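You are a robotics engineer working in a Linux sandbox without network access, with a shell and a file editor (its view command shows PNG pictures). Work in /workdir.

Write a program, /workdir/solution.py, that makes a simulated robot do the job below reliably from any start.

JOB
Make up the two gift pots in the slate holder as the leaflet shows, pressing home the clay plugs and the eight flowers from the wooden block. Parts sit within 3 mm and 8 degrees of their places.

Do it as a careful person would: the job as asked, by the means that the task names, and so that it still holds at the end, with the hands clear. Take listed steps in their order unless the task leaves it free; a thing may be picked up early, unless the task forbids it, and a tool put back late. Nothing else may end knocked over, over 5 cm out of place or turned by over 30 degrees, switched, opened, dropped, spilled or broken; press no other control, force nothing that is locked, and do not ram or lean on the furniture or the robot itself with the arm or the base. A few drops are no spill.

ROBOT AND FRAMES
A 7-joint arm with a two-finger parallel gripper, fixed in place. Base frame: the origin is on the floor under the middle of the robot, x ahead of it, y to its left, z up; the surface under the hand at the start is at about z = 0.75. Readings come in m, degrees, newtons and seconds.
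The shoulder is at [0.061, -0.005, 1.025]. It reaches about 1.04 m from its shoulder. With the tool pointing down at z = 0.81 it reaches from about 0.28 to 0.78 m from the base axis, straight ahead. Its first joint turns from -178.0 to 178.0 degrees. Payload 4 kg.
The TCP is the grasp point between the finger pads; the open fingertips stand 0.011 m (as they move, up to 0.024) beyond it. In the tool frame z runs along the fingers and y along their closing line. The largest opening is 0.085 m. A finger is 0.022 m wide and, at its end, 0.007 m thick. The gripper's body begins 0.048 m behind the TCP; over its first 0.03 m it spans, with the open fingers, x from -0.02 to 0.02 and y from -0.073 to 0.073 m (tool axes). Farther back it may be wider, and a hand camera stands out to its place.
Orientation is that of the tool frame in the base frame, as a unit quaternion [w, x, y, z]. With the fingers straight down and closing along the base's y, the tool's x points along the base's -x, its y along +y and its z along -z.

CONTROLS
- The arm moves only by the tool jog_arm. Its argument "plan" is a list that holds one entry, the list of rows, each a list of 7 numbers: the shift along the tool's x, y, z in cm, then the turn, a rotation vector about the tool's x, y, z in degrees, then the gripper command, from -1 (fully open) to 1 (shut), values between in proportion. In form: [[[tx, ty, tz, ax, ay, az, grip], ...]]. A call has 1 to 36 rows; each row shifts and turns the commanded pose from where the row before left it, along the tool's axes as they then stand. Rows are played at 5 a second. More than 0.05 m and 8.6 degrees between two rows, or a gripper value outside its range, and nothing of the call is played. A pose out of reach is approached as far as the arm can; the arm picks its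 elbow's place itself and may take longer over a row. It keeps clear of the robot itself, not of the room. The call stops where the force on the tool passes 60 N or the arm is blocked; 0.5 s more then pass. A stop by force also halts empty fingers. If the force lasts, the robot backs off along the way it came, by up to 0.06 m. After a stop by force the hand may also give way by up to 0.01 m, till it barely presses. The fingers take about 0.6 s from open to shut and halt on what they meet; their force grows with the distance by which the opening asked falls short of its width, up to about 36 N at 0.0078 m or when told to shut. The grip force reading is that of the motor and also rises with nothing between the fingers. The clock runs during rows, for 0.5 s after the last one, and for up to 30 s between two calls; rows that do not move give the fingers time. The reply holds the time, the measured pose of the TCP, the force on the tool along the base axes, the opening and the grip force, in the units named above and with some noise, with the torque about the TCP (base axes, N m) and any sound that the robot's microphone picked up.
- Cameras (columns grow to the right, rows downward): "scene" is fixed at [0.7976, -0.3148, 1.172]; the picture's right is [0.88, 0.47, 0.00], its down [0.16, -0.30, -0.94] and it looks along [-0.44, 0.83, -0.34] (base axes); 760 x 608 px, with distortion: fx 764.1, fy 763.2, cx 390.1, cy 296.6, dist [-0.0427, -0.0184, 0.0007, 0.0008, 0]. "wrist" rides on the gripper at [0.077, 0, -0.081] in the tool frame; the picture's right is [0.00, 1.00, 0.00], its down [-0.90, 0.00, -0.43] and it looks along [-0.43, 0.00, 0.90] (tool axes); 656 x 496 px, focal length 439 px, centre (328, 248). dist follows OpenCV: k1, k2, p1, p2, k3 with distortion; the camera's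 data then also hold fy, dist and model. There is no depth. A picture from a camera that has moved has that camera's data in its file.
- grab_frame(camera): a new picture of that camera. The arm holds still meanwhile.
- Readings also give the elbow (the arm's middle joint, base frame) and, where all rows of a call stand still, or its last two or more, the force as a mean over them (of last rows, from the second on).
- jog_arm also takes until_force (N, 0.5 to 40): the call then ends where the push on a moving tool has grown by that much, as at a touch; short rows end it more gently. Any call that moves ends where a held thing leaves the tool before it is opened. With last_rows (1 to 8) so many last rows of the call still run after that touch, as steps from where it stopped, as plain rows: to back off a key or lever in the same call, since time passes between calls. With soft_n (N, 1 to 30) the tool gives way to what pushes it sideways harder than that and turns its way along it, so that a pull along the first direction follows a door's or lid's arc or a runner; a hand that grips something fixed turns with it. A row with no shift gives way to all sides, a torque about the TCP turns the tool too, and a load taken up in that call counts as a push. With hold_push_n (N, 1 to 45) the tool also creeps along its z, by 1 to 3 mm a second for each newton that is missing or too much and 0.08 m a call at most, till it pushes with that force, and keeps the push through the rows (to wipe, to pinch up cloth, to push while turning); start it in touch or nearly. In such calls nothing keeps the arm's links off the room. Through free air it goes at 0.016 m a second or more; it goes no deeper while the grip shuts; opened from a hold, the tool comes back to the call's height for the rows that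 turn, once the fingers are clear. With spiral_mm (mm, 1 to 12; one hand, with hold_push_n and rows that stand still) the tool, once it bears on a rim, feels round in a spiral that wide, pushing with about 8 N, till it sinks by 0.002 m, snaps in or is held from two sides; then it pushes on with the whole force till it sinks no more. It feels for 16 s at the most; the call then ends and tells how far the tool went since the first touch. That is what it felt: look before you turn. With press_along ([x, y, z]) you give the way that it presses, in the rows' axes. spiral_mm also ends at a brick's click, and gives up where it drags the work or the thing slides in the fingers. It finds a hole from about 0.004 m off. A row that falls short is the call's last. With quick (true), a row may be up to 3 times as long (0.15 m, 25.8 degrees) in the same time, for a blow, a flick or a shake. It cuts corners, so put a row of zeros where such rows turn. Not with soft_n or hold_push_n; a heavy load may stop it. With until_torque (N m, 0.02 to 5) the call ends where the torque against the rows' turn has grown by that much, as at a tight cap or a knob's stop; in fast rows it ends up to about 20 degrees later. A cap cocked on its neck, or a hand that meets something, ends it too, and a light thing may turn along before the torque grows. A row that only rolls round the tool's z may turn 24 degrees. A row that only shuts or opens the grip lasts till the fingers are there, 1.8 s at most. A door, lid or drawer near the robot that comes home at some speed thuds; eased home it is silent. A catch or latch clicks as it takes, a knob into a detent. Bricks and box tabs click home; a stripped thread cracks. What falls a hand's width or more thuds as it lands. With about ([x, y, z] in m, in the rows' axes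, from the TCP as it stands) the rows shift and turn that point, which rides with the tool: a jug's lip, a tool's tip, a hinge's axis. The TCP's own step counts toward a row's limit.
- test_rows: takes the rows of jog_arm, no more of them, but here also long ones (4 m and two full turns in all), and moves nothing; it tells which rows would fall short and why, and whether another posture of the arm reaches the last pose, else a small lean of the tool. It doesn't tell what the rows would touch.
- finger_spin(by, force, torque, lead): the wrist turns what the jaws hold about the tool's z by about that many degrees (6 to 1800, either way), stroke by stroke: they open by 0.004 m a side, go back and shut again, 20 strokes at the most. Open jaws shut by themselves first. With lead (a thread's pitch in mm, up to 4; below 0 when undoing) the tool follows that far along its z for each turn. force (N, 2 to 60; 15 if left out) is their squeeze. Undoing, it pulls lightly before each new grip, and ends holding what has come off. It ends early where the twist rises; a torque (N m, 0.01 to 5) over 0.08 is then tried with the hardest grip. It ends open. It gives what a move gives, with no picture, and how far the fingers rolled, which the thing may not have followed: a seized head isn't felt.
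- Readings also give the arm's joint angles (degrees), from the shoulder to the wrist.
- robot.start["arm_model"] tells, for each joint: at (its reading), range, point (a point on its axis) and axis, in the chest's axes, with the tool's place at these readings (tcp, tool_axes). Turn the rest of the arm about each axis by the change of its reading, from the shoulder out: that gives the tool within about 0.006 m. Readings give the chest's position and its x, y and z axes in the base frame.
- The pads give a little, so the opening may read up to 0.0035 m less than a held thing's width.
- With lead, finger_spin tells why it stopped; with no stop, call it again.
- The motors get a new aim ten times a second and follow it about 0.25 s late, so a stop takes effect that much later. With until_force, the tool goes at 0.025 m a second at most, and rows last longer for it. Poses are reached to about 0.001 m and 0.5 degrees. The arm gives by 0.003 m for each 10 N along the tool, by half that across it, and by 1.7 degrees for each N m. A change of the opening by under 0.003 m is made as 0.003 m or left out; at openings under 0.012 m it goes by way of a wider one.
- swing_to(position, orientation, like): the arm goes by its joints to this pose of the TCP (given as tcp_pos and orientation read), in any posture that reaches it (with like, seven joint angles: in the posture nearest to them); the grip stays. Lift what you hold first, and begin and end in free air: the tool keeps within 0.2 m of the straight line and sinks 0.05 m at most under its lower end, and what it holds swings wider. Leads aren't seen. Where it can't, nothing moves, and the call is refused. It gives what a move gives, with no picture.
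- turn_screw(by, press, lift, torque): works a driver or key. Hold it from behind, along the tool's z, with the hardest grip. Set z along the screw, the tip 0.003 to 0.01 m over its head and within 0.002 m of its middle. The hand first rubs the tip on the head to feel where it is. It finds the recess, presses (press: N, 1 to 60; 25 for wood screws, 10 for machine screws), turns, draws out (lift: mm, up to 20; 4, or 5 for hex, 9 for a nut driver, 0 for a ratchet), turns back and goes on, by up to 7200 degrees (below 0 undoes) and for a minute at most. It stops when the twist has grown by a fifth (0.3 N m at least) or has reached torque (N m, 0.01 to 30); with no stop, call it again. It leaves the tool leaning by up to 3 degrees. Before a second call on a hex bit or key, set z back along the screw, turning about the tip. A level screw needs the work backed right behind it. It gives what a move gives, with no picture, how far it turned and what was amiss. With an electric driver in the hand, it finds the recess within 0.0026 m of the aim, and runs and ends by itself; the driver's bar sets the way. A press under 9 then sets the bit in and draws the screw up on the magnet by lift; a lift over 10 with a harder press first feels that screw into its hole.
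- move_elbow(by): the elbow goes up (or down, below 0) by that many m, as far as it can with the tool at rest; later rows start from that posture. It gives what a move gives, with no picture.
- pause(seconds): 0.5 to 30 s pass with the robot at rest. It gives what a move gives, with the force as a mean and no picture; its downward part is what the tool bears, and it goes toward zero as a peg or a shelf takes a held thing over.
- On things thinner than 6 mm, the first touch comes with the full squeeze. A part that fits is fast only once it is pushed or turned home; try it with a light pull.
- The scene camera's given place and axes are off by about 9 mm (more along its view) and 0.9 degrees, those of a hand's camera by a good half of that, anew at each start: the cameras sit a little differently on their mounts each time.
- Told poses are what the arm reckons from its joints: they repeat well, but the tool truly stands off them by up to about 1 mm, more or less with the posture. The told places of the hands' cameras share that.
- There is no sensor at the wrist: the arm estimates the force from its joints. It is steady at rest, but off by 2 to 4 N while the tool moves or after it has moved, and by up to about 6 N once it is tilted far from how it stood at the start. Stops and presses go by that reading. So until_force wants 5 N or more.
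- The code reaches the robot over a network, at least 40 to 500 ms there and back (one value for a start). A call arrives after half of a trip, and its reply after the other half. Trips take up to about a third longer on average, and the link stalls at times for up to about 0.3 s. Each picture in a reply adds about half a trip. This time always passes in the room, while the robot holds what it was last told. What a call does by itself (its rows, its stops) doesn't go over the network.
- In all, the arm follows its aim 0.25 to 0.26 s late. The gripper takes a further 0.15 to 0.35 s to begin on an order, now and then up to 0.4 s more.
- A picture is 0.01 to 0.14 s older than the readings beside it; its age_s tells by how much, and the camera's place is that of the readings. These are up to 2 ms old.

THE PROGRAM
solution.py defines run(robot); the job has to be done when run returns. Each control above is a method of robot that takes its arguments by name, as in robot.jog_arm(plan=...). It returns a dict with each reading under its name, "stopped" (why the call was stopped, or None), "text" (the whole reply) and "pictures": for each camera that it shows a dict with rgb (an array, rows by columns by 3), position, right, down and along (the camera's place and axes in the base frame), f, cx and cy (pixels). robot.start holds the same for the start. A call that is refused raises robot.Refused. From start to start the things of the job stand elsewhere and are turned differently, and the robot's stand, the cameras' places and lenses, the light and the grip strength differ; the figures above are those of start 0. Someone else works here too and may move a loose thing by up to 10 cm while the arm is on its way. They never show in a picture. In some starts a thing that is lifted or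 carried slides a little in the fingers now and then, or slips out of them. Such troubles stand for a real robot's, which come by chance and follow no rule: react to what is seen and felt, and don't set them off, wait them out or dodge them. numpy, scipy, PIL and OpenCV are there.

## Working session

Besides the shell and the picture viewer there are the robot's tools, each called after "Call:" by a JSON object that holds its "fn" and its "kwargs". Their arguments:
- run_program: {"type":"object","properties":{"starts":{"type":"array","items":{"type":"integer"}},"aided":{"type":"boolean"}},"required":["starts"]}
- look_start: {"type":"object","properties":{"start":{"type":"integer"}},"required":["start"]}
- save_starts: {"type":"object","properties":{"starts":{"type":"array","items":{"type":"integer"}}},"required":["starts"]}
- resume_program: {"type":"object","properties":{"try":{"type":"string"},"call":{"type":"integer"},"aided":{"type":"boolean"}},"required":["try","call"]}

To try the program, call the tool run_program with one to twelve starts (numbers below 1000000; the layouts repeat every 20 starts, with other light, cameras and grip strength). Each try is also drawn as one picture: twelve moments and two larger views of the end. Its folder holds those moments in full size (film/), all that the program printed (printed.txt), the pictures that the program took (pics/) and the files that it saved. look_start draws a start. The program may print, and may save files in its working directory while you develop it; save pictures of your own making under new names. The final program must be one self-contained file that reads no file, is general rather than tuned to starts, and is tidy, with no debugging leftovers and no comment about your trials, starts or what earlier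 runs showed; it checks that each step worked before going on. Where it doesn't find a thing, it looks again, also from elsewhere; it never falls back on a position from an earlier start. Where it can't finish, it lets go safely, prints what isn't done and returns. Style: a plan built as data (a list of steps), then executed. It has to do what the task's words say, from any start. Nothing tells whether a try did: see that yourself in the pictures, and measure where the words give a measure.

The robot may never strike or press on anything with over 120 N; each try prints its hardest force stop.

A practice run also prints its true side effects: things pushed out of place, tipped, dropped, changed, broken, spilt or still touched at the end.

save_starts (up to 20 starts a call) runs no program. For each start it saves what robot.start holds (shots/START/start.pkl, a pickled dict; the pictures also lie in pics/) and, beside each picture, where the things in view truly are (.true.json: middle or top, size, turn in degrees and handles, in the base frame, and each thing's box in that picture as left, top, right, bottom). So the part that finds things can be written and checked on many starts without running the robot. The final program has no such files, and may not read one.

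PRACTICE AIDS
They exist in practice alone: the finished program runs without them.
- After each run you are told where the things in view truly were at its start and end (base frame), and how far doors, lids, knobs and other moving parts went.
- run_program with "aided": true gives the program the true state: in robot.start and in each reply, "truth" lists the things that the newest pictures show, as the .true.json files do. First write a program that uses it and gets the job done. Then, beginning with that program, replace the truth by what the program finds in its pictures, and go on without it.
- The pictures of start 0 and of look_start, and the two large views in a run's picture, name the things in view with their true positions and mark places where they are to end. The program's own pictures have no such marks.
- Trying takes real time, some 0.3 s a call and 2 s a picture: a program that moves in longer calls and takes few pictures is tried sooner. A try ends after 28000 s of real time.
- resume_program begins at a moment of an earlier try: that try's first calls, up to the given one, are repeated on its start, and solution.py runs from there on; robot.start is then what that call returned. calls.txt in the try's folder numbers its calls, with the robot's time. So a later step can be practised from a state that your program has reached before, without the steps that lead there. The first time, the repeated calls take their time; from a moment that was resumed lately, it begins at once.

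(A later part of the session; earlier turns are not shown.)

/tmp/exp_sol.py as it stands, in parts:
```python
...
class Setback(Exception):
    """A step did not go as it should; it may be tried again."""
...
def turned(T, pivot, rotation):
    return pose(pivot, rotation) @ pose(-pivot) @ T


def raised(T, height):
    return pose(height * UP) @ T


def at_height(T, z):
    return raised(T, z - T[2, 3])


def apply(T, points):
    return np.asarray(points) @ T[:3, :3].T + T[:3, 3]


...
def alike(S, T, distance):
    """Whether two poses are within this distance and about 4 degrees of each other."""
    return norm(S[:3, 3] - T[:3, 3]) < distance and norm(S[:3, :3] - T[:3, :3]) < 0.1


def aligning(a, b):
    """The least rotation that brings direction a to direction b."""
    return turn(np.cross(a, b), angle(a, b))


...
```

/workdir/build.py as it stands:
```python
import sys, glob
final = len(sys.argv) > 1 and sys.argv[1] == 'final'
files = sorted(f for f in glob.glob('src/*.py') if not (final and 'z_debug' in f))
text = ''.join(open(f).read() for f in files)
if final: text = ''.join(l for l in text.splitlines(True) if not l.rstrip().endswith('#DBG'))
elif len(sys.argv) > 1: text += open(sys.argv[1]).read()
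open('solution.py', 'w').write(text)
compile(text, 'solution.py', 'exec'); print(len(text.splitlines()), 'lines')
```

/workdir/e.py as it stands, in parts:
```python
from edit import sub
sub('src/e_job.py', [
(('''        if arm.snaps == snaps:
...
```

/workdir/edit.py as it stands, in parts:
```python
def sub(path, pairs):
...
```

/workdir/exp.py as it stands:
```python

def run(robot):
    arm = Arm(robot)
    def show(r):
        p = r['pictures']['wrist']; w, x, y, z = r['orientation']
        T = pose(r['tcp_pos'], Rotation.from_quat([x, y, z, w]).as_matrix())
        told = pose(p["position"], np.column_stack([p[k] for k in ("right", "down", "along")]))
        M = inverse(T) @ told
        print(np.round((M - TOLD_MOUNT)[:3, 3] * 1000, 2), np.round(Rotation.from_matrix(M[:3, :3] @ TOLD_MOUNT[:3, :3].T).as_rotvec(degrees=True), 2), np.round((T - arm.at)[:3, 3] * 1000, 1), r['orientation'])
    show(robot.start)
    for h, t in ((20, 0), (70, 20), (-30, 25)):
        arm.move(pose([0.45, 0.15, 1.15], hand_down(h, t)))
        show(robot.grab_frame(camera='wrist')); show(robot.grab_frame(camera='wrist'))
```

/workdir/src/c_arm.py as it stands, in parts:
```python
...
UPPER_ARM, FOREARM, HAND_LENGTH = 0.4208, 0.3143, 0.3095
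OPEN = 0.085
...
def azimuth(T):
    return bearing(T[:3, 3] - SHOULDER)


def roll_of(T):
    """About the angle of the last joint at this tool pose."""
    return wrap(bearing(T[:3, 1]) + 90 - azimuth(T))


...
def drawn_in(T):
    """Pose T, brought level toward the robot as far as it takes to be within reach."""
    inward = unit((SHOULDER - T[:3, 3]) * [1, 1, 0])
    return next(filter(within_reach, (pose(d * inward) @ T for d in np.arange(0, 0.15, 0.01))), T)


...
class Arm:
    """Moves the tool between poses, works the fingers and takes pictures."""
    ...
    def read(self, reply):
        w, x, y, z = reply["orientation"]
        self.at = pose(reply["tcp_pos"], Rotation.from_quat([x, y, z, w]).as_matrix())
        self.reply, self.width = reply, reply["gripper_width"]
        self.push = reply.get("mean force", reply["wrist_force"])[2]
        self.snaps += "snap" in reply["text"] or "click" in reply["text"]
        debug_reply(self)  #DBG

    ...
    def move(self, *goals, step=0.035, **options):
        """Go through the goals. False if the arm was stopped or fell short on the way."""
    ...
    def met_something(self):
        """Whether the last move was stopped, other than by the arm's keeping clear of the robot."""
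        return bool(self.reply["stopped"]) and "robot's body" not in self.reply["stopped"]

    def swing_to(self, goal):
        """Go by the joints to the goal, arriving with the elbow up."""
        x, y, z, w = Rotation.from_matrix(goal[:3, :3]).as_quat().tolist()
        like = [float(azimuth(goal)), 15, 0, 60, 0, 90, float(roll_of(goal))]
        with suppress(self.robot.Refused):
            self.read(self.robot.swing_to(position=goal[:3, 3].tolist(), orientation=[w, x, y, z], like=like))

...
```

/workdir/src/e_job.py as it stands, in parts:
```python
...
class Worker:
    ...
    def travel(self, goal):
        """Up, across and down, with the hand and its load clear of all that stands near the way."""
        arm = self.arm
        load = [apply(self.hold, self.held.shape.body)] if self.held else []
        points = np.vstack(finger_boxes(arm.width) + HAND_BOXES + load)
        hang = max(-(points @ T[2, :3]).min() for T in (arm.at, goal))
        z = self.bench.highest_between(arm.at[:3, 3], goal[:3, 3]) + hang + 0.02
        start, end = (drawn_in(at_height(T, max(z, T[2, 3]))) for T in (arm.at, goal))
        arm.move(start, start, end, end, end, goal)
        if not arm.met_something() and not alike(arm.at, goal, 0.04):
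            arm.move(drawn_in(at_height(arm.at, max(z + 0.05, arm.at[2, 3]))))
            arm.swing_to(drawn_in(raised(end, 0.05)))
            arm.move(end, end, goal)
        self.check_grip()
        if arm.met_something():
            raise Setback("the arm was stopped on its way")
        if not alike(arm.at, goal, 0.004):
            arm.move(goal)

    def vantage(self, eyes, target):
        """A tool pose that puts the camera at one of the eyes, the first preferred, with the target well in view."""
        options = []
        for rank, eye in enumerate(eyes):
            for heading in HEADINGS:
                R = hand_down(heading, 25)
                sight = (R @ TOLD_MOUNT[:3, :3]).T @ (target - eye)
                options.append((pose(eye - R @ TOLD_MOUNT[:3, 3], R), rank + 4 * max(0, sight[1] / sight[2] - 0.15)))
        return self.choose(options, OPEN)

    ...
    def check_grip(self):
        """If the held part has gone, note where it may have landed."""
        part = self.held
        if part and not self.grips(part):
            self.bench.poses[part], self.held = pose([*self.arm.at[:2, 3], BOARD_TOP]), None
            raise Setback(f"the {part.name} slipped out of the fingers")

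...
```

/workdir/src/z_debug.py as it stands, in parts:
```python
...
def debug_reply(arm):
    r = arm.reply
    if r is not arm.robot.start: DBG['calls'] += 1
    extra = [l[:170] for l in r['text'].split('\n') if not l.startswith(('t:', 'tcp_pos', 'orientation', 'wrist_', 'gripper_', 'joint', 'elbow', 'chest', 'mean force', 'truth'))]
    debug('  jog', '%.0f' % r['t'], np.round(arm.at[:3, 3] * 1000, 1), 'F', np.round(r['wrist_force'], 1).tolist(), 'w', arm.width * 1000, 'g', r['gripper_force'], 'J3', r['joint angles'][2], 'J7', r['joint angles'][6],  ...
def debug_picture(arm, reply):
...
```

```bash
cd /workdir && grep -n -E "=====|SETBACK|out of reach|aim" runs/045_start140/debug.txt | sed -n 12,80p | cut -c1-260; grep -n -v -E "jog_arm|grab_frame" runs/045_start140/calls.txt | cut -c1-300
```

```text
159:94   jog 226 [501.4 445.1 914.5] F [-0.6 -1.5 -1.2] w 61.1 g 0.1 J3 -61.5 J7 175 out of reach, approached as far as the arm can: row 1
180:110 ===== brown plug into the blue pot
181:111   jog 248 [500.4 443.1 903.3] F [0 -2.2 0.2] w 0 g 19.6 J3 -48.4 J7 175 out of reach, approached as far as the arm can: row 1
206:126 ===== press the brown plug home
227:142 ===== bunny tail into the green plug, front
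228:143   jog 300 [601.5 431.  903.7] F [0 -1.5 -0.2] w 0 g 22.5 J3 -13.5 J7 165 out of reach, approached as far as the arm can: row 1
259:159 aim [  0.3  -0.9 -22.1]
270:168 ===== bunny tail into the green plug, back left
271:169   jog 340 [500.1 431.3 958.6] F [0 -2.5 0.9] w 25.1 g 0.1 J3 -8.2 J7 171 out of reach, approached as far as the arm can: row 1
288:180   jog 358 [573.9 326.5 986.8] F [-1.3 -2.4 -0.7] w 13.3 g 11.6 J3 -112 J7 175 out of reach, approached as far as the arm can: row 10 (row 10: joint 6, 7 at its end (1 is at the shoulder); short by 0.019 m and 8.0 degrees)
289:181   jog 359 [572.5 325.9 997.9] F [0.1 -2.2 1.5] w 13.3 g 11.2 J3 -112 J7 176 out of reach, approached as far as the arm can: row 1 (row 1: joint 6, 7 at its end (1 is at the shoulder); short by 0.012 m and 0.0 degrees)
290:182   jog 360 [569.9 327.1 998. ] F [1.3 -1.3 1.8] w 13.3 g 11.2 J3 -113 J7 175 out of reach, approached as far as the arm can: row 1 (row 1: joint 6, 7 at its end (1 is at the shoulder); short by 0.016 m and 7.0 degrees)
291:183   jog 360 [566.9 328.2 997.8] F [0.2 -1.9 0.7] w 13.3 g 11.8 J3 -113 J7 175 out of reach, approached as far as the arm can: row 1 (row 1: joint 6, 7 at its end (1 is at the shoulder); short by 0.016 m and 7.0 degrees)
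296:185   jog 362 [566.1 328.7 997.8] F [0.5 -2.7 0.5] w 13.3 g 11.3 J3 -113 J7 175 out of reach, approached as far as the arm can: row 3 (row 3: joint 6, 7 at its end (1 is at the shoulder); short by 0.02 m and 7.0 degrees)
297:186   jog 363 [ 564.5  328.5 1007.7] F [0.7 -1 -1.7] w 13.3 g 11.6 J3 -113 J7 175 out of reach, approached as far as the arm can: row 1 (row 1: joint 6, 7 at its end (1 is at the shoulder); short by 0.023 m and 0.0 degrees)
298:187   jog 364 [ 562.8  328.9 1007. ] F [1.4 -2.2 -0.6] w 13.3 g 11.8 J3 -113 J7 176 out of reach, approached as far as the arm can: row 1 (row 1: joint 6, 7 at its end (1 is at the shoulder); short by 0.02 m and 7.0 degrees)
299:188   jog 364 [ 561.8  330.4 1007. ] F [-0.4 -3.1 -1.1] w 13.3 g 12.1 J3 -113 J7 175 out of reach, approached as far as the arm can: row 1 (row 1: joint 6, 7 at its end (1 is at the shoulder); short by 0.021 m and 7.0 degrees)
303:190   jog 366 [ 560.9  330.6 1005.7] F [0.1 -3.4 0.9] w 13.3 g 12.2 J3 -113 J7 176 out of reach, approached as far as the arm can: row 1 (row 1: joint 6, 7 at its end (1 is at the shoulder); short by 0.013 m and 4.0 degrees)
308:191 aim [ -70.8  123.4 -112.7]
320:201 ===== bunny tail into the green plug, back right
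321:202   jog 383 [489.4 454.8 957. ] F [1 -3.2 1.1] w 25.1 g 0 J3 -58.5 J7 174 out of reach, approached as far as the arm can: row 1
358:221 aim [  0.1  -1.3 -23.4]
370:231 ===== statice into the brown plug, front
371:232   jog 428 [515.2 450.8 956.8] F [1.4 -3.1 -0.9] w 25.1 g 0.1 J3 -11.5 J7 154 out of reach, approached as far as the arm can: row 1
402:248 aim [ -0.   -1.6 -23.4]
415:259 ===== statice into the brown plug, back left
416:260   jog 470 [592.7 443.5 952.4] F [1 -2.8 -0.1] w 26.7 g 0 J3 -28.8 J7 171 out of reach, approached as far as the arm can: row 1
447:276 aim [  0.8  -0.1 -23. ]
459:286 ===== statice into the brown plug, back right
476:297   jog 528 [587.9 339.  993.2] F [1 -1.5 0.1] w 15.2 g 12.2 J3 -100 J7 175 out of reach, approached as far as the arm can: row 12 (row 12: joint 7 at its end (1 is at the shoulder); short by 0.012 m and 5.0 degrees)
477:298   jog 530 [ 587.   338.3 1010.7] F [0.9 -1.6 0.1] w 15.2 g 11.8 J3 -117 J7 176 out of reach, approached as far as the arm can: row 2 (row 2: joint 6, 7 at its end (1 is at the shoulder); short by 0.019 m and 0.0 degrees)
478:299   jog 530 [ 587.1  338.1 1011.1] F [0.9 -1.5 0.1] w 15.2 g 11.8 J3 -117 J7 176 out of reach, approached as far as the arm can: row 1 (row 1: joint 6, 7 at its end (1 is at the shoulder); short by 0.015 m and 6.0 degrees)
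479:300   jog 531 [ 587.2  338.1 1010.2] F [0.1 -1.8 1.1] w 15.2 g 11.8 J3 -117 J7 176 out of reach, approached as far as the arm can: row 1 (row 1: joint 6, 7 at its end (1 is at the shoulder); short by 0.015 m and 6.0 degrees)
484:302   jog 532 [ 587.   338.4 1007.8] F [0 -2.6 1.2] w 15.2 g 12.3 J3 -117 J7 176 out of reach, approached as far as the arm can: row 3 (row 3: joint 6, 7 at its end (1 is at the shoulder); short by 0.022 m and 6.0 degrees)
485:303   jog 533 [ 585.3  338.2 1019.5] F [-0.8 -1.6 -0.1] w 15.2 g 12.3 J3 -117 J7 176 out of reach, approached as far as the arm can: row 1 (row 1: joint 6, 7 at its end (1 is at the shoulder); short by 0.012 m and 0.0 degrees)
486:304   jog 534 [ 584.5  339.2 1018.6] F [0 -4.1 -2.1] w 15.2 g 11.9 J3 -117 J7 176 out of reach, approached as far as the arm can: row 1 (row 1: joint 6, 7 at its end (1 is at the shoulder); short by 0.022 m and 6.0 degrees)
487:305   jog 535 [ 583.7  340.7 1016.8] F [-1.4 -3.7 -0.2] w 15.2 g 11.9 J3 -117 J7 176 out of reach, approached as far as the arm can: row 1 (row 1: joint 6, 7 at its end (1 is at the shoulder); short by 0.025 m and 6.0 degrees)
491:307   jog 536 [ 583.2  344.5 1010.6] F [1.5 -1.8 0.1] w 15.2 g 11.6 J3 -117 J7 176 out of reach, approached as far as the arm can: row 1 (row 1: joint 6, 7 at its end (1 is at the shoulder); short by 0.008 m and 2.0 degrees)
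496:308 aim [  23.    77.9 -118.7]
497:309   jog 537 [591.4 368.8 976.8] F [-1 -0.9 0.2] w 15.2 g 11.7 J3 -106 J7 175 out of reach, approached as far as the arm can: row 2 (row 2: joint 7 at its end (1 is at the shoulder); short by 0.022 m and 1.0 degrees)
503:315   jog 559 [606.7 417.2 891. ] F [0.9 -2.4 0.7] w 15.2 g 12.3 J3 -103 J7 175 out of reach, approached as far as the arm can: row 1 (row 1: joint 7 at its end (1 is at the shoulder); short by 0.006 m and 1.0 degrees)
504:316   jog 560 [605.5 416.9 890.9] F [1.1 -2.8 1.1] w 15.2 g 12.1 J3 -103 J7 175 out of reach, approached as far as the arm can: row 1 (row 1: joint 7 at its end (1 is at the shoulder); short by 0.005 m and 1.0 degrees)
505:317   jog 560 [605.3 417.1 890.6] F [1 -2.9 1] w 15.2 g 12.6 J3 -103 J7 175 out of reach, approached as far as the arm can: row 1 (row 1: joint 7 at its end (1 is at the shoulder); short by 0.005 m and 1.0 degrees)
506:318   jog 561 [604.8 418.4 891. ] F [1.3 -2 1.1] w 15.2 g 11.4 J3 -103 J7 175 out of reach, approached as far as the arm can: row 1 (row 1: joint 7 at its end (1 is at the shoulder); short by 0.005 m and 1.0 degrees)
507:319   jog 562 [604.7 418.4 890.6] F [1.6 -1.6 1] w 15.2 g 11.8 J3 -103 J7 176 out of reach, approached as far as the arm can: row 1 (row 1: joint 7 at its end (1 is at the shoulder); short by 0.004 m and 1.0 degrees)
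508:320   jog 563 [604.8 419.2 890.3] F [2.1 -3 1.9] w 15.2 g 12.3 J3 -102 J7 176 out of reach, approached as far as the arm can: row 1 (row 1: joint 7 at its end (1 is at the shoulder); short by 0.004 m and 1.0 degrees)
509:321   jog 564 [604.5 419.5 890.4] F [2 -2.9 2] w 15.2 g 11.7 J3 -102 J7 176 out of reach, approached as far as the arm can: row 1 (row 1: joint 7 at its end (1 is at the shoulder); short by 0.004 m and 1.0 degrees)
510:322   jog 564 [604.5 419.6 890.3] F [1.9 -2.6 2] w 15.2 g 12.1 J3 -102 J7 176 out of reach, approached as far as the arm can: row 1 (row 1: joint 7 at its end (1 is at the shoulder); short by 0.003 m and 1.0 degrees)
511:323   jog 565 [604.  420.1 890.4] F [2.2 -2.4 4.5] w 15.2 g 11.6 J3 -102 J7 175 out of reach, approached as far as the arm can: row 1 (row 1: joint 7 at its end (1 is at the shoulder); short by 0.003 m and 1.0 degrees)
512:324   jog 566 [604.1 420.2 890.3] F [2.5 -2.3 4.3] w 15.2 g 12 J3 -102 J7 175 out of reach, approached as far as the arm can: row 1 (row 1: joint 7 at its end (1 is at the shoulder); short by 0.003 m and 1.0 degrees)
513:325   jog 567 [603.5 420.5 890.3] F [1.4 -2.8 5.6] w 15.2 g 12 J3 -102 J7 176 out of reach, approached as far as the arm can: row 1 (row 1: joint 7 at its end (1 is at the shoulder); short by 0.003 m and 1.0 degrees)
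514:326   jog 567 [603.7 420.7 890.2] F [1.3 -3.2 4.9] w 15.2 g 12 J3 -102 J7 176 out of reach, approached as far as the arm can: row 1 (row 1: joint 7 at its end (1 is at the shoulder); short by 0.003 m and 1.0 degrees)
515:327   jog 568 [603.  420.7 890. ] F [0.8 -3 4.8] w 15.2 g 11.6 J3 -102 J7 175 out of reach, approached as far as the arm can: row 1 (row 1: joint 7 at its end (1 is at the shoulder); short by 0.003 m and 1.0 degrees)
516:328   jog 569 [602.9 420.7 889.9] F [0.7 -2.9 4.8] w 15.2 g 11.9 J3 -102 J7 175 out of reach, approached as far as the arm can: row 1 (row 1: joint 7 at its end (1 is at the shoulder); short by 0.003 m and 1.0 degrees)
517:329   jog 570 [602.9 420.6 889.7] F [0.6 -2.9 5.8] w 15.2 g 12.7 J3 -102 J7 175 out of reach, approached as far as the arm can: row 1 (row 1: joint 7 at its end (1 is at the shoulder); short by 0.004 m and 1.0 degrees)
518:330   jog 570 [603.5 421.  889.7] F [0.4 -3.4 6.2] w 15.2 g 11.9 J3 -102 J7 176 out of reach, approached as far as the arm can: row 1 (row 1: joint 7 at its end (1 is at the shoulder); short by 0.004 m and 1.0 degrees)
519:331   jog 571 [602.9 421.  889.6] F [1 -3.1 5.8] w 15.2 g 11.9 J3 -102 J7 175 out of reach, approached as far as the arm can: row 1 (row 1: joint 7 at its end (1 is at the shoulder); short by 0.003 m and 1.0 degrees)
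520:332   jog 572 [602.9 421.1 889.6] F [0.9 -3 5.9] w 15.2 g 11.6 J3 -102 J7 175 out of reach, approached as far as the arm can: row 1 (row 1: joint 7 at its end (1 is at the shoulder); short by 0.003 m and 1.0 degrees)
521:333   jog 573 [603.  421.1 889.5] F [0.7 -3 6.9] w 15.2 g 11.7 J3 -102 J7 175 out of reach, approached as far as the arm can: row 1 (row 1: joint 7 at its end (1 is at the shoulder); short by 0.003 m and 1.0 degrees)
522:334   jog 574 [603.1 421.  889.4] F [0.8 -3 6.8] w 15.2 g 12.3 J3 -102 J7 175 out of reach, approached as far as the arm can: row 1 (row 1: joint 7 at its end (1 is at the shoulder); short by 0.003 m and 1.0 degrees)
526:337   jog 577 [604.  419.1 895.4] F [3.1 -1.7 -0.7] w 26.7 g 0.1 J3 -107 J7 175 out of reach, approached as far as the arm can: row 1 (row 1: joint 7 at its end (1 is at the shoulder); short by 0.008 m and 1.0 degrees)
530:340   jog 579 [603.8 417.6 905.1] F [-0.7 -0.8 0.5] w 26.7 g 0.1 J3 -107 J7 175 out of reach, approached as far as the arm can: row 1 (row 1: joint 7 at its end (1 is at the shoulder); short by 0.01 m and 0.0 degrees)
531:341   jog 580 [604.3 416.6 912.9] F [-0.1 -1.4 0.5] w 26.7 g 0.2 J3 -107 J7 176 out of reach, approached as far as the arm can: row 1 (row 1: joint 7 at its end (1 is at the shoulder); short by 0.018 m and 0.0 degrees)
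545:350 SETBACK the fingers did not get the statice sprig
548:352 ===== statice into the brown plug, back right
559:359 SETBACK the fingers did not get the statice sprig
562:361 ===== statice into the brown plug, back right
573:368 SETBACK the fingers did not get the statice sprig
576:370 ===== statice into the brown plug, back right
1:1 2.3 s move_elbow
3:3 14.3 s swing_to
6:6 18.3 s swing_to
61:61 165.7 s move_elbow
78:78 198.1 s move_elbow
94:94 226.1 s move_elbow
111:111 247.5 s move_elbow
143:143 299.9 s move_elbow
169:169 339.9 s move_elbow
202:202 383.2 s move_elbow
232:232 428.5 s move_elbow
260:260 469.7 s move_elbow
342:342 593.6 s swing_to
```

```bash
cd /workdir && cat runs/046_start138/printed.txt | head; cat runs/046_start138/debug.txt | head -20;  cat runs/046_start138/calls.txt | head
```

```text
[-0.8 -0.2  3.5] [-0.1   0.   -0.08] [0. 0. 0.] [0.0, 0.0, 1.0, 0.0]
Traceback (most recent call last):
  File "solution.py", line 1557, in run
    show(robot.grab_frame(camera='wrist')); show(robot.grab_frame(camera='wrist'))
    ~~~~^^^^^^^^^^^^^^^^^^^^^^^^^^^^^^^^^^
  File "solution.py", line 1549, in show
0   jog 0 [ 120.3  356.6 1114.5] F [0 0 0] w 85.3 g 0 J3 -0.6 J7 99.7
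1   jog 4 [ 450.1  149.6 1150.5] F [-1.7 0.8 -0.9] w 85.3 g 0.1 J3 -16 J7 175
1 4.0 s jog_arm
2 4.4 s grab_frame
```

```bash
cd /workdir && for d in runs/03[0-9]_* runs/04[1-5]_*; do [ -f $d/debug.txt ] && n=$(grep -c "short by" $d/debug.txt) && echo "$d $n"; done; grep -h "short by\|robot's body" runs/03[5-9]_*/debug.txt runs/045_start13[0-9]/debug.txt runs/045_start141/debug.txt | cut -c1-250 | head -30; grep -E "^34[0-4] " runs/045_start140/debug.txt | cut -c1-200
```

```text
runs/036_start101 4
runs/045_start140 42
367   jog 708 [ 336.1  364.7 1133.1] F [2.4 -1.7 -2.2] w 14.9 g 19.2 J3 -93.6 J7 33.5 out of reach, approached as far as the arm can: row 3 (row 3: the arm would meet the robot's body; short by 0.02 m and 0.0 degrees)
369   jog 710 [ 336.1  364.5 1133.1] F [2.4 -2 -2.2] w 14.9 g 18.6 J3 -93.5 J7 33.5 out of reach, approached as far as the arm can: row 1 (row 1: the arm would meet the robot's body; short by 0.029 m and 0.0 degrees)
370   jog 711 [ 336.1  364.5 1133.1] F [2.4 -2 -2.1] w 14.9 g 18.8 J3 -93.5 J7 33.5 out of reach, approached as far as the arm can: row 1 (row 1: the arm would meet the robot's body; short by 0.029 m and 0.0 degrees)
372   jog 714 [ 434.   259.8 1133.7] F [0.8 -1.4 -1.6] w 14.9 g 19.1 J3 -93.4 J7 28.1 out of reach, approached as far as the arm can: row 7 (row 7: the arm would meet the robot's body; short by 0.025 m and 4.0 degrees)
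340   jog 579 [603.8 417.6 905.1] F [-0.7 -0.8 0.5] w 26.7 g 0.1 J3 -107 J7 175 out of reach, approached as far as the arm can: row 1 (row 1: joint 7 at its end (1 is at the shoulder); short by 0.01 m
341   jog 580 [604.3 416.6 912.9] F [-0.1 -1.4 0.5] w 26.7 g 0.2 J3 -107 J7 176 out of reach, approached as far as the arm can: row 1 (row 1: joint 7 at its end (1 is at the shoulder); short by 0.018 
342   jog 594 [ 603.7  418.  1002. ] F [0.3 -1.7 -0.6] w 26.7 g 0 J3 0.6 J7 54.8
343   jog 595 [604.8 417.5 951.5] F [0 -0.9 0] w 26.7 g 0.1 J3 2.9 J7 57
344   direct 0.873 searched 0.909
344 fit brown plug [0.6041 0.434  0.8039] yaw -124.6 tilt 0.0 score 0.873 err [-0.9 1 1.9] 11.4 0
```

```bash
cd /workdir && grep -n -E "=====|SETBACK" runs/045_start133/debug.txt | tail -22 | cut -c1-200; cat mkexp.py; cat hook_drop.py
```

```text
136:77 ===== brown plug into the blue pot
161:92 ===== press the brown plug home
178:104 ===== bunny tail into the green plug, front
219:128 ===== bunny tail into the green plug, back left
261:153 ===== bunny tail into the green plug, back right
304:179 ===== statice into the brown plug, front
347:204 ===== statice into the brown plug, back left
389:229 ===== statice into the brown plug, back right
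431:254 ===== cotton boll into the green plug, middle
472:278 ===== straw flower into the brown plug, middle
494:291 SETBACK the straw flower slipped out of the fingers
497:293 ===== straw flower into the brown plug, middle
569:335 SETBACK the fingers did not get the straw flower
572:337 ===== straw flower into the brown plug, middle
584:345 SETBACK the fingers did not get the straw flower
587:347 ===== straw flower into the brown plug, middle
598:354 SETBACK the fingers did not get the straw flower
601:356 ===== straw flower into the brown plug, middle
612:363 SETBACK the fingers did not get the straw flower
615:365 ===== straw flower into the brown plug, middle
626:372 SETBACK the fingers did not get the straw flower
629:374 ===== clear the hand
"""mkexp.py run call nsteps [hookfile]: exp.py that resumes the program from a step's beginning"""
import sys,os
run,call,n=sys.argv[1],int(sys.argv[2]),int(sys.argv[3])
S=[l for l in open(f'runs/{run}/states.txt') if eval(l)['call']==call][-1]
hook=open(sys.argv[4]).read() if len(sys.argv)>4 else ''
open('exp.py','w').write(hook+f'''
def run(robot):
    worker, steps = resumed(robot, {S.strip()})
    steps = steps[:{n}]
    while steps and carry_out(worker, *steps[0]):
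        steps.pop(0)
    carry_out(worker, "clear the hand", Worker.finish, ())
    print("Not done:", [s[0] for s in steps])
''')
os.system('python3 build.py exp.py')

_sight = Worker.sight_stem; _dropped = set(); _rng = np.random.default_rng(SEED)
def _sight_drop(self, near):
    key = len(self.bench.planted)
    if key not in _dropped:
        _dropped.add(key)
        s = _rng.uniform(0.3, 1.0)
        p = (1 - s) * self.arm.at[:3, 3] + s * near[:3, 3] + _rng.normal(0, 0.03, 3)
        self.travel(pose([*p[:2], 1.0], self.arm.at[:3, :3]))
        debug('PRACTICE DROP at', p)
        self.arm.open_to(0.04); self.arm.open_to(0.006)
        self.check_grip()
    return _sight(self, near)
Worker.sight_stem = _sight_drop
```

```bash
cd /workdir && cat > exp.py <<'EOF'

def run(robot):
    arm = Arm(robot)
    def show(tag): print(tag, arm.at[:3,3], 'roll', roll_of(arm.at), arm.reply['joint angles'], arm.reply['elbow'], arm.reply['t'])
    show('start')
    def swing(goal, like):
        x, y, z, w = Rotation.from_matrix(goal[:3, :3]).as_quat().tolist()
        try:
            arm.read(robot.swing_to(position=goal[:3, 3].tolist(), orientation=[w, x, y, z], like=[float(a) for a in like])); return True
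        except robot.Refused as e: print('refused', e)
    usual = lambda goal: [float(azimuth(goal)), 15, 0, 60, 0, 90, float(roll_of(goal))]
    arm.move(at_height(arm.at, 1.0)); show('up')
    T = arm.at
    g = raised(T, 0.05)
    swing(g, usual(g)); show('swung')
    print(arm.reply['text'])
EOF
python3 build.py exp.py
```

```text
1560 lines
```

Call:
{"fn": "resume_program", "kwargs": {"try": "045_start140", "call": 47}}

```text
start 140: the program ran to its end; ended at 152 s after 2 calls; force stops 0; side effects: none; picture: runs/047_start140/film.png
truly, at the start (base frame, m): slate pot holder middle [0.554, 0.44, 0.774], turned -6.0 degrees; white gift pot middle [0.122, 0.634, 0.776], turned -173.0 degrees; blue gift pot middle [0.254, 0.657, 0.786], turned 122.0 degrees; green clay plug middle [0.288, 0.454, 0.788], turned -130.0 degrees; wired bunny tail middle [0.569, 0.208, 0.801], turned -44.0 degrees; wired bunny tail middle [0.647, 0.203, 0.801], turned -44.0 degrees; wired bunny tail middle [0.638, 0.281, 0.801], turned -44.0 degrees; wired cotton boll middle [0.715, 0.275, 0.815], turned -43.0 degrees; brown clay plug middle [0.305, 0.754, 0.788], turned 83.0 degrees; wired statice sprig middle [0.613, 0.167, 0.798], turned -44.0 degrees; wired statice sprig middle [0.603, 0.244, 0.798], turned -44.0 degrees; wired statice sprig middle [0.681, 0.239, 0.798], turned -44.0 degrees; wired straw flower middle [0.671, 0.316, 0.814], turned -44.0 degrees
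truly, at the end (base frame, m): slate pot holder middle [0.554, 0.44, 0.774], turned -6.0 degrees; white gift pot middle [0.174, 0.526, 0.786], turned 82.0 degrees; blue gift pot middle [0.254, 0.657, 0.786], turned 122.0 degrees; green clay plug middle [0.288, 0.454, 0.788], turned -130.0 degrees; wired bunny tail middle [0.569, 0.208, 0.801], turned -44.0 degrees; wired bunny tail middle [0.647, 0.203, 0.801], turned -44.0 degrees; wired bunny tail middle [0.638, 0.281, 0.801], turned -44.0 degrees; wired cotton boll middle [0.715, 0.275, 0.815], turned -43.0 degrees; brown clay plug middle [0.305, 0.754, 0.788], turned 83.0 degrees; wired statice sprig middle [0.613, 0.167, 0.798], turned -44.0 degrees; wired statice sprig middle [0.604, 0.244, 0.798], turned -44.0 degrees; wired statice sprig middle [0.681, 0.239, 0.798], turned -44.0 degrees; wired straw flower middle [0.671, 0.316, 0.814], turned -44.0 degrees; statice sprig middle [0.206, 0.841, 0.793], turned -135.0 degrees; small cotton boll middle [0.196, 0.846, 0.788], turned -135.0 degrees; seed head middle [0.219, 0.85, 0.794], turned -135.0 degrees
start [0.1739 0.529  0.8805] roll -17.946923772203377 [45.3, 62.9, -76.4, 79.1, -119.3, -83.1, 120.7] [0.3291, 0.2571, 1.2219] 139.2
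up [0.1734 0.5291 1.0008] roll -18.000908674681227 [47.3, 54.6, -80.3, 66.9, -126.0, -95.7, 127.0] [0.2982, 0.2421, 1.273] 141.0
swung [0.1736 0.5293 1.0507] roll -17.88525761444936 [81.7, 32.6, 7.9, 60.9, -4.3, 86.7, -14.8] [0.0979, 0.224, 1.3791] 152.2
t: 152.2
tcp_pos: [0.1736, 0.5293, 1.0507]
orientation: [-0.001, 0.866, 0.5, 0.0]
wrist_force: [-0.1, -2.0, -0.2]
wrist_torque: [0.35, 0.06, -0.06]
gripper_width: 0.0849
gripper_force: 0.2
joint angles: [81.7, 32.6, 7.9, 60.9, -4.3, 86.7, -14.8]
elbow: [0.0979, 0.224, 1.3791]
chest position: [0.0, -0.0, 1.0248]
chest axes: [[1.0, 0.0, 0.0], [0.0, 1.0, 0.0], [0.0, 0.0, 1.0]]
```

```bash
cd /workdir && cat > exp.py <<'EOF'

def run(robot):
    arm = Arm(robot); arm.grip = 1 - 2 * (0.0133+0.0042-0.0096) / OPEN
    def show(tag): print(tag, arm.at[:3,3], 'roll', roll_of(arm.at), arm.reply['joint angles'], arm.reply['elbow'], arm.reply['t'])
    show('start')
    def swing(goal, like):
        x, y, z, w = Rotation.from_matrix(goal[:3, :3]).as_quat().tolist()
        try:
            arm.read(robot.swing_to(position=goal[:3, 3].tolist(), orientation=[w, x, y, z], like=[float(a) for a in like])); return True
        except robot.Refused as e: print('refused', e)
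    usual = lambda goal: [float(azimuth(goal)), 15, 0, 60, 0, 90, float(roll_of(goal))]
    T = arm.at
    for h in (0, 0.05, 0.1):
        g = raised(T, h)
        ok = swing(g, usual(g)); show('swung %s' % h)
        if ok: break
EOF
python3 build.py exp.py; grep -E "^17[6-9] |^18[0-1] " runs/045_start140/debug.txt | cut -c1-200
```

```text
1560 lines
176   jog 353 [636.7 280.2 851.9] F [1.3 -1.2 -2.6] w 13.3 g 12.5 J3 -44.1 J7 164
177 hold bunny tail [0 -0.1 75.9] change [0 0 0] 0.000115 truth in hand [1.4 -0.2 39.9] mine [0.1 -0.1 39.4] tilt 1
177 unmoved flower block 0.885 [0.052  0.1014 0.3281]
178   jog 355 [636.9 280.7 867.9] F [0.9 -2.9 -1.9] w 13.3 g 12 J3 -44.6 J7 165
179 hold bunny tail [0 -0.1 75.9] change [0 0 0] 0.000115 truth in hand [1 0.2 38.9] mine [0.1 -0.1 39.4] tilt 1
179 choose [0.4901 0.4542 0.8923] roll 67.2 lean 0.000115 gap 0.0106 cost 0.962
179 choose [0.4651 0.4042 1.    ] roll 68.8 lean 0.000115 gap 0.0906 cost 0.947
180   jog 358 [573.9 326.5 986.8] F [-1.3 -2.4 -0.7] w 13.3 g 11.6 J3 -112 J7 175 out of reach, approached as far as the arm can: row 10 (row 10: joint 6, 7 at its end (1 is at the shoulder); short by
181   jog 359 [572.5 325.9 997.9] F [0.1 -2.2 1.5] w 13.3 g 11.2 J3 -112 J7 176 out of reach, approached as far as the arm can: row 1 (row 1: joint 6, 7 at its end (1 is at the shoulder); short by 0.0
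```

Call:
{"fn": "resume_program", "kwargs": {"try": "045_start140", "call": 181}}

```text
start 140: the program ran to its end; ended at 359 s after 3 calls; force stops 0; side effects: gift tail is still touched; picture: runs/048_start140/film.png
truly, at the start (base frame, m): slate pot holder middle [0.554, 0.44, 0.774], turned -6.0 degrees; white gift pot middle [0.122, 0.634, 0.776], turned -173.0 degrees; blue gift pot middle [0.254, 0.657, 0.786], turned 122.0 degrees; green clay plug middle [0.288, 0.454, 0.788], turned -130.0 degrees; wired bunny tail middle [0.569, 0.208, 0.801], turned -44.0 degrees; wired bunny tail middle [0.647, 0.203, 0.801], turned -44.0 degrees; wired bunny tail middle [0.638, 0.281, 0.801], turned -44.0 degrees; wired cotton boll middle [0.715, 0.275, 0.815], turned -43.0 degrees; brown clay plug middle [0.305, 0.754, 0.788], turned 83.0 degrees; wired statice sprig middle [0.613, 0.167, 0.798], turned -44.0 degrees; wired statice sprig middle [0.603, 0.244, 0.798], turned -44.0 degrees; wired statice sprig middle [0.681, 0.239, 0.798], turned -44.0 degrees; wired straw flower middle [0.671, 0.316, 0.814], turned -44.0 degrees
truly, at the end (base frame, m): slate pot holder middle [0.554, 0.44, 0.774], turned -6.0 degrees; white gift pot middle [0.502, 0.445, 0.796], turned 62.0 degrees; blue gift pot middle [0.606, 0.435, 0.796], turned 86.0 degrees; green clay plug middle [0.502, 0.445, 0.802], turned -126.0 degrees; wired bunny tail middle [0.569, 0.208, 0.801], turned -44.0 degrees; wired bunny tail middle [0.501, 0.43, 0.855], turned -26.0 degrees; wired bunny tail middle [0.572, 0.328, 0.959], turned -12.0 degrees; wired cotton boll middle [0.715, 0.275, 0.815], turned -43.0 degrees; brown clay plug middle [0.606,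 0.435, 0.802], turned -6.0 degrees; wired statice sprig middle [0.613, 0.167, 0.798], turned -44.0 degrees; wired statice sprig middle [0.604, 0.244, 0.798], turned -44.0 degrees; wired statice sprig middle [0.682, 0.239, 0.798], turned -44.0 degrees; wired straw flower middle [0.671, 0.316, 0.814], turned -43.0 degrees; flower block middle [0.642, 0.242, 0.771], turned -44.0 degrees; grey project board middle [0.461, 0.414, 0.754], turned -44.0 degrees; gift pot pair leaflet middle [0.682, 0.612, 0.883], turned -45.0 degrees
start [0.5714 0.3264 0.998 ] roll 27.96470393914811 [13.2, 73.0, -112.9, 48.6, -88.1, -118.0, 175.7] [0.453, 0.078, 1.153] 358.6
refused it found no way there; nothing moved
swung 0 [0.5714 0.3264 0.998 ] roll 27.96470393914811 [13.2, 73.0, -112.9, 48.6, -88.1, -118.0, 175.7] [0.453, 0.078, 1.153] 358.6
refused it found no way there; nothing moved
swung 0.05 [0.5714 0.3264 0.998 ] roll 27.96470393914811 [13.2, 73.0, -112.9, 48.6, -88.1, -118.0, 175.7] [0.453, 0.078, 1.153] 358.6
refused it found no way there; nothing moved
swung 0.1 [0.5714 0.3264 0.998 ] roll 27.96470393914811 [13.2, 73.0, -112.9, 48.6, -88.1, -118.0, 175.7] [0.453, 0.078, 1.153] 358.6
```

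```bash
cd /workdir && cat > exp.py <<'EOF'

def run(robot):
    arm = Arm(robot); arm.grip = 1 - 2 * (0.0133+0.0042-0.0096) / OPEN
    def show(tag): print(tag, arm.at[:3,3], 'roll', roll_of(arm.at), arm.reply['joint angles'], arm.reply['elbow'], arm.reply['t'])
    show('start')
    def swing(goal, like):
        x, y, z, w = Rotation.from_matrix(goal[:3, :3]).as_quat().tolist()
        try:
            arm.read(robot.swing_to(position=goal[:3, 3].tolist(), orientation=[w, x, y, z], like=[float(a) for a in like])); return True
        except robot.Refused as e: print('refused', e)
    usual = lambda goal: [float(azimuth(goal)), 15, 0, 60, 0, 90, float(roll_of(goal))]
    T = arm.at
    wrist = apply(T, [0, 0, -HAND_LENGTH]); q = arm.reply['joint angles']
    straight = turned(T, wrist, aligning(T[:3, 2], wrist - np.array(arm.reply['elbow'])))
    print(straight)
    swing(straight, [*q[:5], 0, q[6]]); show('straight')
    swing(raised(T, 0.05), usual(T)); show('usual')
EOF
python3 build.py exp.py
```

```text
1561 lines
```

Call:
{"fn": "resume_program", "kwargs": {"try": "045_start140", "call": 181}}

```text
start 140: the program ran to its end; ended at 359 s after 2 calls; force stops 0; side effects: gift tail is still touched; picture: runs/049_start140/film.png
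truly, at the start (base frame, m): slate pot holder middle [0.554, 0.44, 0.774], turned -6.0 degrees; white gift pot middle [0.122, 0.634, 0.776], turned -173.0 degrees; blue gift pot middle [0.254, 0.657, 0.786], turned 122.0 degrees; green clay plug middle [0.288, 0.454, 0.788], turned -130.0 degrees; wired bunny tail middle [0.569, 0.208, 0.801], turned -44.0 degrees; wired bunny tail middle [0.647, 0.203, 0.801], turned -44.0 degrees; wired bunny tail middle [0.638, 0.281, 0.801], turned -44.0 degrees; wired cotton boll middle [0.715, 0.275, 0.815], turned -43.0 degrees; brown clay plug middle [0.305, 0.754, 0.788], turned 83.0 degrees; wired statice sprig middle [0.613, 0.167, 0.798], turned -44.0 degrees; wired statice sprig middle [0.603, 0.244, 0.798], turned -44.0 degrees; wired statice sprig middle [0.681, 0.239, 0.798], turned -44.0 degrees; wired straw flower middle [0.671, 0.316, 0.814], turned -44.0 degrees
truly, at the end (base frame, m): slate pot holder middle [0.554, 0.44, 0.774], turned -6.0 degrees; white gift pot middle [0.502, 0.445, 0.796], turned 62.0 degrees; blue gift pot middle [0.606, 0.435, 0.796], turned 86.0 degrees; green clay plug middle [0.502, 0.445, 0.802], turned -126.0 degrees; wired bunny tail middle [0.569, 0.208, 0.801], turned -44.0 degrees; wired bunny tail middle [0.501, 0.43, 0.855], turned -26.0 degrees; wired bunny tail middle [0.572, 0.328, 0.959], turned -12.0 degrees; wired cotton boll middle [0.715, 0.275, 0.815], turned -43.0 degrees; brown clay plug middle [0.606, 0.435, 0.802], turned -6.0 degrees; wired statice sprig middle [0.613, 0.167, 0.798], turned -44.0 degrees; wired statice sprig middle [0.604, 0.244, 0.798], turned -44.0 degrees; wired statice sprig middle [0.682, 0.239, 0.798], turned -44.0 degrees; wired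 straw flower middle [0.671, 0.316, 0.814], turned -43.0 degrees; flower block middle [0.642, 0.242, 0.771], turned -44.0 degrees; grey project board middle [0.461, 0.414, 0.754], turned -44.0 degrees; gift pot pair leaflet middle [0.682, 0.612, 0.883], turned -45.0 degrees
start [0.5714 0.3264 0.998 ] roll 27.96470393914811 [13.2, 73.0, -112.9, 48.6, -88.1, -118.0, 175.7] [0.453, 0.078, 1.153] 358.6
[[-0.1477  0.9161  0.3728  0.6857]
 [-0.472  -0.3966  0.7874  0.5695]
 [ 0.8691 -0.0597  0.491   1.4594]
 [ 0.      0.      0.      1.    ]]
refused it found no way there; nothing moved
straight [0.5714 0.3264 0.998 ] roll 27.96470393914811 [13.2, 73.0, -112.9, 48.6, -88.1, -118.0, 175.7] [0.453, 0.078, 1.153] 358.6
refused it found no way there; nothing moved
usual [0.5714 0.3264 0.998 ] roll 27.96470393914811 [13.2, 73.0, -112.9, 48.6, -88.1, -118.0, 175.7] [0.453, 0.078, 1.153] 358.6
```

```bash
cd /workdir && python3 - <<'EOF'
from edit import sub
sub('src/e_job.py', [
(("        if not arm.met_something() and not alike(arm.at, goal, 0.04):", "    def vantage("),
'''        for T in (arm.at, start):
            if arm.met_something() or alike(arm.at, goal, 0.04) and not arm.is_twisted():
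                break
            arm.move(drawn_in(at_height(T, max(z + 0.05, T[2, 3]))))
            arm.swing_to(drawn_in(raised(end, 0.05)))
            arm.move(end, end, goal)
        self.check_grip()
        if arm.met_something() or not alike(arm.at, goal, 0.04):
            raise Setback("the arm was stopped on its way")
        if not alike(arm.at, goal, 0.004):
            arm.move(goal)

'''),
])
sub('src/c_arm.py', [
('''    def swing_to(self, goal):
        """Go by the joints to the goal, arriving with the elbow up."""''',
'''    def is_twisted(self):
        """Whether the wrist has turned over, which leaves its last joint too little room."""
        *_, twist, bend, _ = self.reply["joint angles"]
        return abs(twist) > 90 and bend < 0

    def swing_to(self, goal):
        """Go by the joints to the goal, arriving with the elbow up and the wrist untwisted."""'''),
])
sub('src/z_debug.py', [("'J3', r['joint angles'][2], 'J7', r['joint angles'][6]", "'J', np.round(r['joint angles'][2:]).astype(int)")])
EOF
cat edit.py; sed -n '/def travel/,/def vantage/p' src/e_job.py; sed -n 472,570p runs/045_start133/debug.txt | cut -c1-220
```

```text
def sub(path, pairs):
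    s=open(path).read()
    for a,b in pairs:
        if isinstance(a,tuple):
            i=s.index(a[0]); j=s.index(a[1],i) if a[1] else len(s); s=s[:i]+b+s[j:]
        else:
            assert s.count(a)==1,(a,s.count(a)); s=s.replace(a,b)
    open(path,'w').write(s)
    def travel(self, goal):
        """Up, across and down, with the hand and its load clear of all that stands near the way."""
        arm = self.arm
        load = [apply(self.hold, self.held.shape.body)] if self.held else []
        points = np.vstack(finger_boxes(arm.width) + HAND_BOXES + load)
        hang = max(-(points @ T[2, :3]).min() for T in (arm.at, goal))
        z = self.bench.highest_between(arm.at[:3, 3], goal[:3, 3]) + hang + 0.02
        start, end = (drawn_in(at_height(T, max(z, T[2, 3]))) for T in (arm.at, goal))
        arm.move(start, start, end, end, end, goal)
        for T in (arm.at, start):
            if arm.met_something() or alike(arm.at, goal, 0.04) and not arm.is_twisted():
                break
            arm.move(drawn_in(at_height(T, max(z + 0.05, T[2, 3]))))
            arm.swing_to(drawn_in(raised(end, 0.05)))
            arm.move(end, end, goal)
        self.check_grip()
        if arm.met_something() or not alike(arm.at, goal, 0.04):
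            raise Setback("the arm was stopped on its way")
        if not alike(arm.at, goal, 0.004):
            arm.move(goal)

    def vantage(self, eyes, target):
278 ===== straw flower into the brown plug, middle
279   jog 529 [368.4 102.8 989.1] F [0.1 0.7 -2.3] w 39.9 g 0 J3 39.2 J7 2.7
279 choose [ 0.5488 -0.1179  0.8684] roll -1.44 lean 0.000115 gap 0.0634 cost 0.051
280   jog 532 [ 548.1 -118.2  959.1] F [-0.3 -0.3 0.3] w 39.9 g 0 J3 46.8 J7 20.5
281   direct 0.879 searched 0.879
281 fit flower block [ 0.4738 -0.1481  0.7699] yaw 89.8 tilt 0.1 score 0.879 err [-1.2 -1.1 -1.1] -0.179 0
282   jog 534 [ 548.4 -118.1  918.2] F [0.9 1.4 -0.3] w 39.9 g 0 J3 44.8 J7 22.1
283   jog 538 [ 548.4 -117.4  868.8] F [0.8 0.6 2.3] w 39.9 g 0 J3 43.6 J7 25.5
283 centre 0.655
284   jog 539 [ 548.2 -118.7  869. ] F [0.7 2.3 0.3] w 39.9 g 0.1 J3 43.5 J7 25.6
284 centre -0.652
285   jog 540 [ 548.6 -117.9  869.1] F [0.4 1.6 1.3] w 39.9 g 0.1 J3 43.5 J7 25.5
285 centre 0.225
286   jog 542 [ 548.8 -117.5  869.2] F [-0.2 1.2 0.4] w 20.3 g 13.2 J3 43.6 J7 25.3
287   jog 544 [ 548.6 -117.5  881.4] F [-0.1 1.5 -2.9] w 20.3 g 12.7 J3 44 J7 24.6
288 hold straw flower [0.8 0.4 105] change [0 0 0] 0.000115 truth in hand [0.8 0.6 54.4] mine [0.5 0.2 54.7] tilt 1
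288 unmoved flower block 0.898 [-0.1181  0.4319  0.1689]
289   jog 546 [ 548.6 -117.6  896.7] F [0 0.5 -2] w 20.3 g 13.4 J3 44.5 J7 23.7
290 hold straw flower [0.8 0.4 105] change [0 0 0] 0.000115 truth in hand [0.7 0.4 54.7] mine [0.5 0.2 54.7] tilt 2
290 choose [0.3931 0.0023 0.9213] roll 0.978 lean 0.000115 gap 0.0131 cost 0.0168
290 choose [0.5181 0.0273 1.    ] roll -2.04 lean 0.000115 gap 0.136 cost 0.703
291   jog 549 [ 521.2   12.4 1003.8] F [-0.3 0.9 -0.1] w 15 g 0.1 J3 45.4 J7 16 heard: thud stopped in row 10: the held thing left the tool; the commanded pose is now the measured one
291 SETBACK the straw flower slipped out of the fingers
292   jog 550 [ 521.4   12.5 1003.8] F [-0.9 -0.3 -0.4] w 35.3 g 0.1 J3 45.3 J7 16.1
293   jog 552 [ 521.4   12.5 1003.8] F [-0.8 -0.3 -0.5] w 35.3 g 0 J3 45.3 J7 16.1
293 ===== straw flower into the brown plug, middle
294   jog 553 [ 521.6   12.4 1003.8] F [0.8 1.4 2.8] w 35.3 g 0 J3 39.2 J7 13.4 out of reach, approached as far as the arm can: row 1
294 choose [0.3587 0.0019 1.0029] roll -0.364 lean 25 gap 0.0861 cost 0.00941
295   jog 556 [ 358.3    2.5 1003.2] F [2.2 1.7 -0.7] w 35.3 g 0 J3 23 J7 -21.5
296   direct 0.928 searched 0.936
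296 fit brown plug [0.3947 0.0018 0.8037] yaw 46.4 tilt 0.0 score 0.928 err [0.7 -0.2 1.7] 1.37 0
296 head 0
296 choose [ 0.4399 -0.139   1.0529] roll 5.1 lean 25 gap 0.177 cost 0.0532
297   jog 560 [ 439.5 -139.9 1053.1] F [3.1 2.6 -1.3] w 35.3 g 0.1 J3 50.7 J7 1.9
298   direct 0.905 searched 0.905
298 fit flower block [ 0.4748 -0.1481  0.7699] yaw 89.8 tilt 0.1 score 0.905 err [-0.2 -1.1 -1.1] 0.834 0
298 rack []
298 choose [0.486  0.0124 1.0529] roll -1.67 lean 25 gap 0.166 cost 0.042
299   jog 563 [ 485.3   12.8 1052.3] F [1.5 -0.2 0.1] w 35.3 g 0 J3 37.4 J7 -3.1
300 find straw flower [0.699 0]
301   jog 566 [ 485.3   12.8 1052.2] F [1.5 -0.2 0.1] w 42 g 0.1 J3 37.4 J7 -3.1
301 choose [ 0.5581 -0.0615  0.7839] roll 28 lean 0.000115 gap 0.00247 cost 7.15
302   jog 569 [558.  -61.  853.8] F [2.5 -0.3 1.9] w 42 g 0.1 J3 30.1 J7 47.5
303   direct 0.701 searched 0.682
303 fit straw flower [ 0.5209 -0.075   0.7654] yaw 20.7 tilt 84.0 score 0.701 err [-0.1 -0 0.4] 16.7 84
304   jog 571 [557.3 -61.4 834.6] F [-0.1 1.6 1] w 42 g 0.1 J3 29.3 J7 47.9
305   jog 574 [557.4 -61.6 783.1] F [-0.4 0.8 2] w 42 g 0.1 J3 26.1 J7 50.2
305 centre -0.327
306   jog 577 [557.5 -61.5 783.4] F [-0.4 0.8 1.9] w 19.9 g 12.7 J3 26.1 J7 50.2
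307   jog 578 [557.9 -61.9 803. ] F [1.1 0.8 -1.7] w 19.9 g 12.1 J3 27 J7 49.2
307 choose [ 0.5071 -0.2736  0.842 ] roll -58.8 lean 59.1 gap 0.0508 cost 5.09
307 choose [ 0.4767 -0.2561  0.9529] roll 1.57 lean 25 gap 0.107 cost 0.14
308   jog 583 [ 476.8 -255.6  954. ] F [1.5 2.5 -2.6] w 19.6 g 12.7 J3 45.7 J7 32.8
309 hold straw flower [-89.3 -0.5 23.1] change [0 0 0] 0.000115 truth in hand [-39.5 0.5 18.2] mine [-39.1 -0.2 17.9] tilt 60
309 swivel -84.1 0 [ 0.5056 -0.2726  0.8419] [ 0.5055 -0.2826  0.8419] [ 0.5057 -0.2464  0.8573] 59.1
310   jog 588 [ 505.6 -282.7  861.2] F [4 1.1 -1.1] w 19.6 g 12.6 J3 86.7 J7 -45.4
311   jog 590 [ 505.8 -282.5  842.7] F [3.7 1.8 0.3] w 19.6 g 12.3 J3 85.4 J7 -45.6
312   jog 594 [ 505.7 -246.   857.8] F [0.2 -0.2 -0.7] w 18.9 g 10.2 J3 66.9 J7 -20.4
312 hold straw flower [1.2 -0.2 104] change [90.5 0.3 80.8] 84.7 truth in hand [-4.1 53.5 -63.3] mine [0.7 -0.1 53.4] tilt 60
313   jog 595 [ 505.8 -246.4  877. ] F [1.8 -0.1 -1] w 18.9 g 10.1 J3 67.8 J7 -21.6
313 choose [0.3937 0.0025 0.9214] roll -44.1 lean 0.000115 gap 0.0118 cost 0.344
313 choose [0.4937 0.0525 1.    ] roll -50.5 lean 0.000115 gap 0.119 cost 0.866
314   jog 600 [492.7  53.2 998.8] F [0.6 -0.6 0.2] w 18.9 g 10.3 J3 72.2 J7 -19.2
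315 hold straw flower [1.2 -0.2 104] change [0 0 0] 0.000115 truth in hand [1.3 -15 52.8] mine [0.7 -0.1 53.4] tilt 21
315 tip [328.1 218.5] [-24.1  88. ] gain 4.21 level 0.271
315 hold straw flower [-38 -11 94.6] change [-39.2 -10.8 -9.3] 26.8 truth in hand [1.3 -15 52.8] mine [-16.6 -4.8 49.3] tilt 21
315 choose [0.3956 0.0054 0.92  ] roll -90.9 lean 24.8 gap 0.0117 cost 0.723
316   jog 605 [395.4   5.2 980.1] F [1.9 0.4 -1.5] w 18.9 g 10.1 J3 95.7 J7 -59.9
317 hold straw flower [-38 -11 94.6] change [0 0 0] 0.000115 truth in hand [0.8 -14.2 52.7] mine [-16.6 -4.8 49.3] tilt 28
317   direct 0.802 searched 0.52
317 fit brown plug [0.3936 0.0008 0.8039] yaw 46.4 tilt 0.0 score 0.802 err [-0.4 -1.2 1.9] 1.37 0
318   jog 607 [394.3   4.5 943. ] F [1.8 0.5 0.5] w 18.9 g 10.2 J3 92.1 J7 -59.5
319 hold straw flower [-38 -11 94.6] change [0 0 0] 0.000115 truth in hand [1.2 -14.3 52.7] mine [-16.6 -4.8 49.3] tilt 28
319 strays -0.16 1 0.211
319   direct 0.829 searched 0.628
319 fit brown plug [0.3936 0.001  0.804 ] yaw 46.4 tilt 0.0 score 0.829 err [-0.4 -1 2] 1.37 0
319 aim [  0.8   0.8 -22.8]
320   jog 609 [394.9   5.4 940.9] F [0.7 -1.3 -0.4] w 18.9 g 10.3 J3 91.8 J7 -59.6
321   jog 612 [394.4   3.8 921.8] F [1 1.7 0.8] w 18.9 g 10.2 J3 89.8 J7 -59.2
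322   jog 613 [393.9   5.2 919.7] F [0.2 1.7 1.9] w 18.9 g 10.1 J3 89.8 J7 -59.5
323   jog 615 [395.    5.1 918.4] F [2 2.6 -0.3] w 18.9 g 10.2 J3 89.3 J7 -59.3
324   jog 616 [394.    5.3 917. ] F [1.5 0.4 0.4] w 18.9 g 10 J3 89.2 J7 -59.3
324 depth 17.8 snap 0
325 strays -0.141 0 0.196
326   jog 618 [394.2   5.1 917.2] F [2.2 2.1 -0.2] w 32.9 g 0 J3 89.4 J7 -59.6
327   jog 620 [394.1   4.8 987. ] F [1.3 -0.4 -3.8] w 32.9 g 0.1 J3 96.4 J7 -60.3
328 head 0.923
329   jog 622 [394.1   4.8 986.9] F [1.3 -0.4 -3.8] w 32.9 g 0 J3 96.4 J7 -60.3
329 choose [0.3936 0.001  0.9222] roll -75.2 lean 0.000115 gap 0.0128 cost 0.454
330   jog 625 [393.3   0.6 982.3] F [2.2 0.9 -1.4] w 32.9 g 0 J3 90.2 J7 -39.6
331   direct 0.879 searched 0.879
331 fit brown plug [0.3939 0.0006 0.8038] yaw 45.9 tilt 0.0 score 0.879 err [-1.1 -1.4 1.8] -0.0856 0
332 leaning [-4.  7.  0.]
333   jog 627 [390.1   8.4 971.8] F [0 0.3 1.6] w 32.9 g 0 J3 90.4 J7 -39.6
334   jog 630 [390.4   6.9 920.6] F [1 0.5 2.4] w 32.9 g 0.1 J3 82.4 J7 -34.6
334 centre 0.287
335   jog 633 [390.4   6.8 920.5] F [1.1 0.6 2.4] w 14.7 g 0.1 J3 82.4 J7 -34.5
335 SETBACK the fingers did not get the straw flower
336   jog 634 [390.4   6.8 920.5] F [1.1 0.6 2.4] w 34.3 g 0 J3 82.4 J7 -34.5
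```

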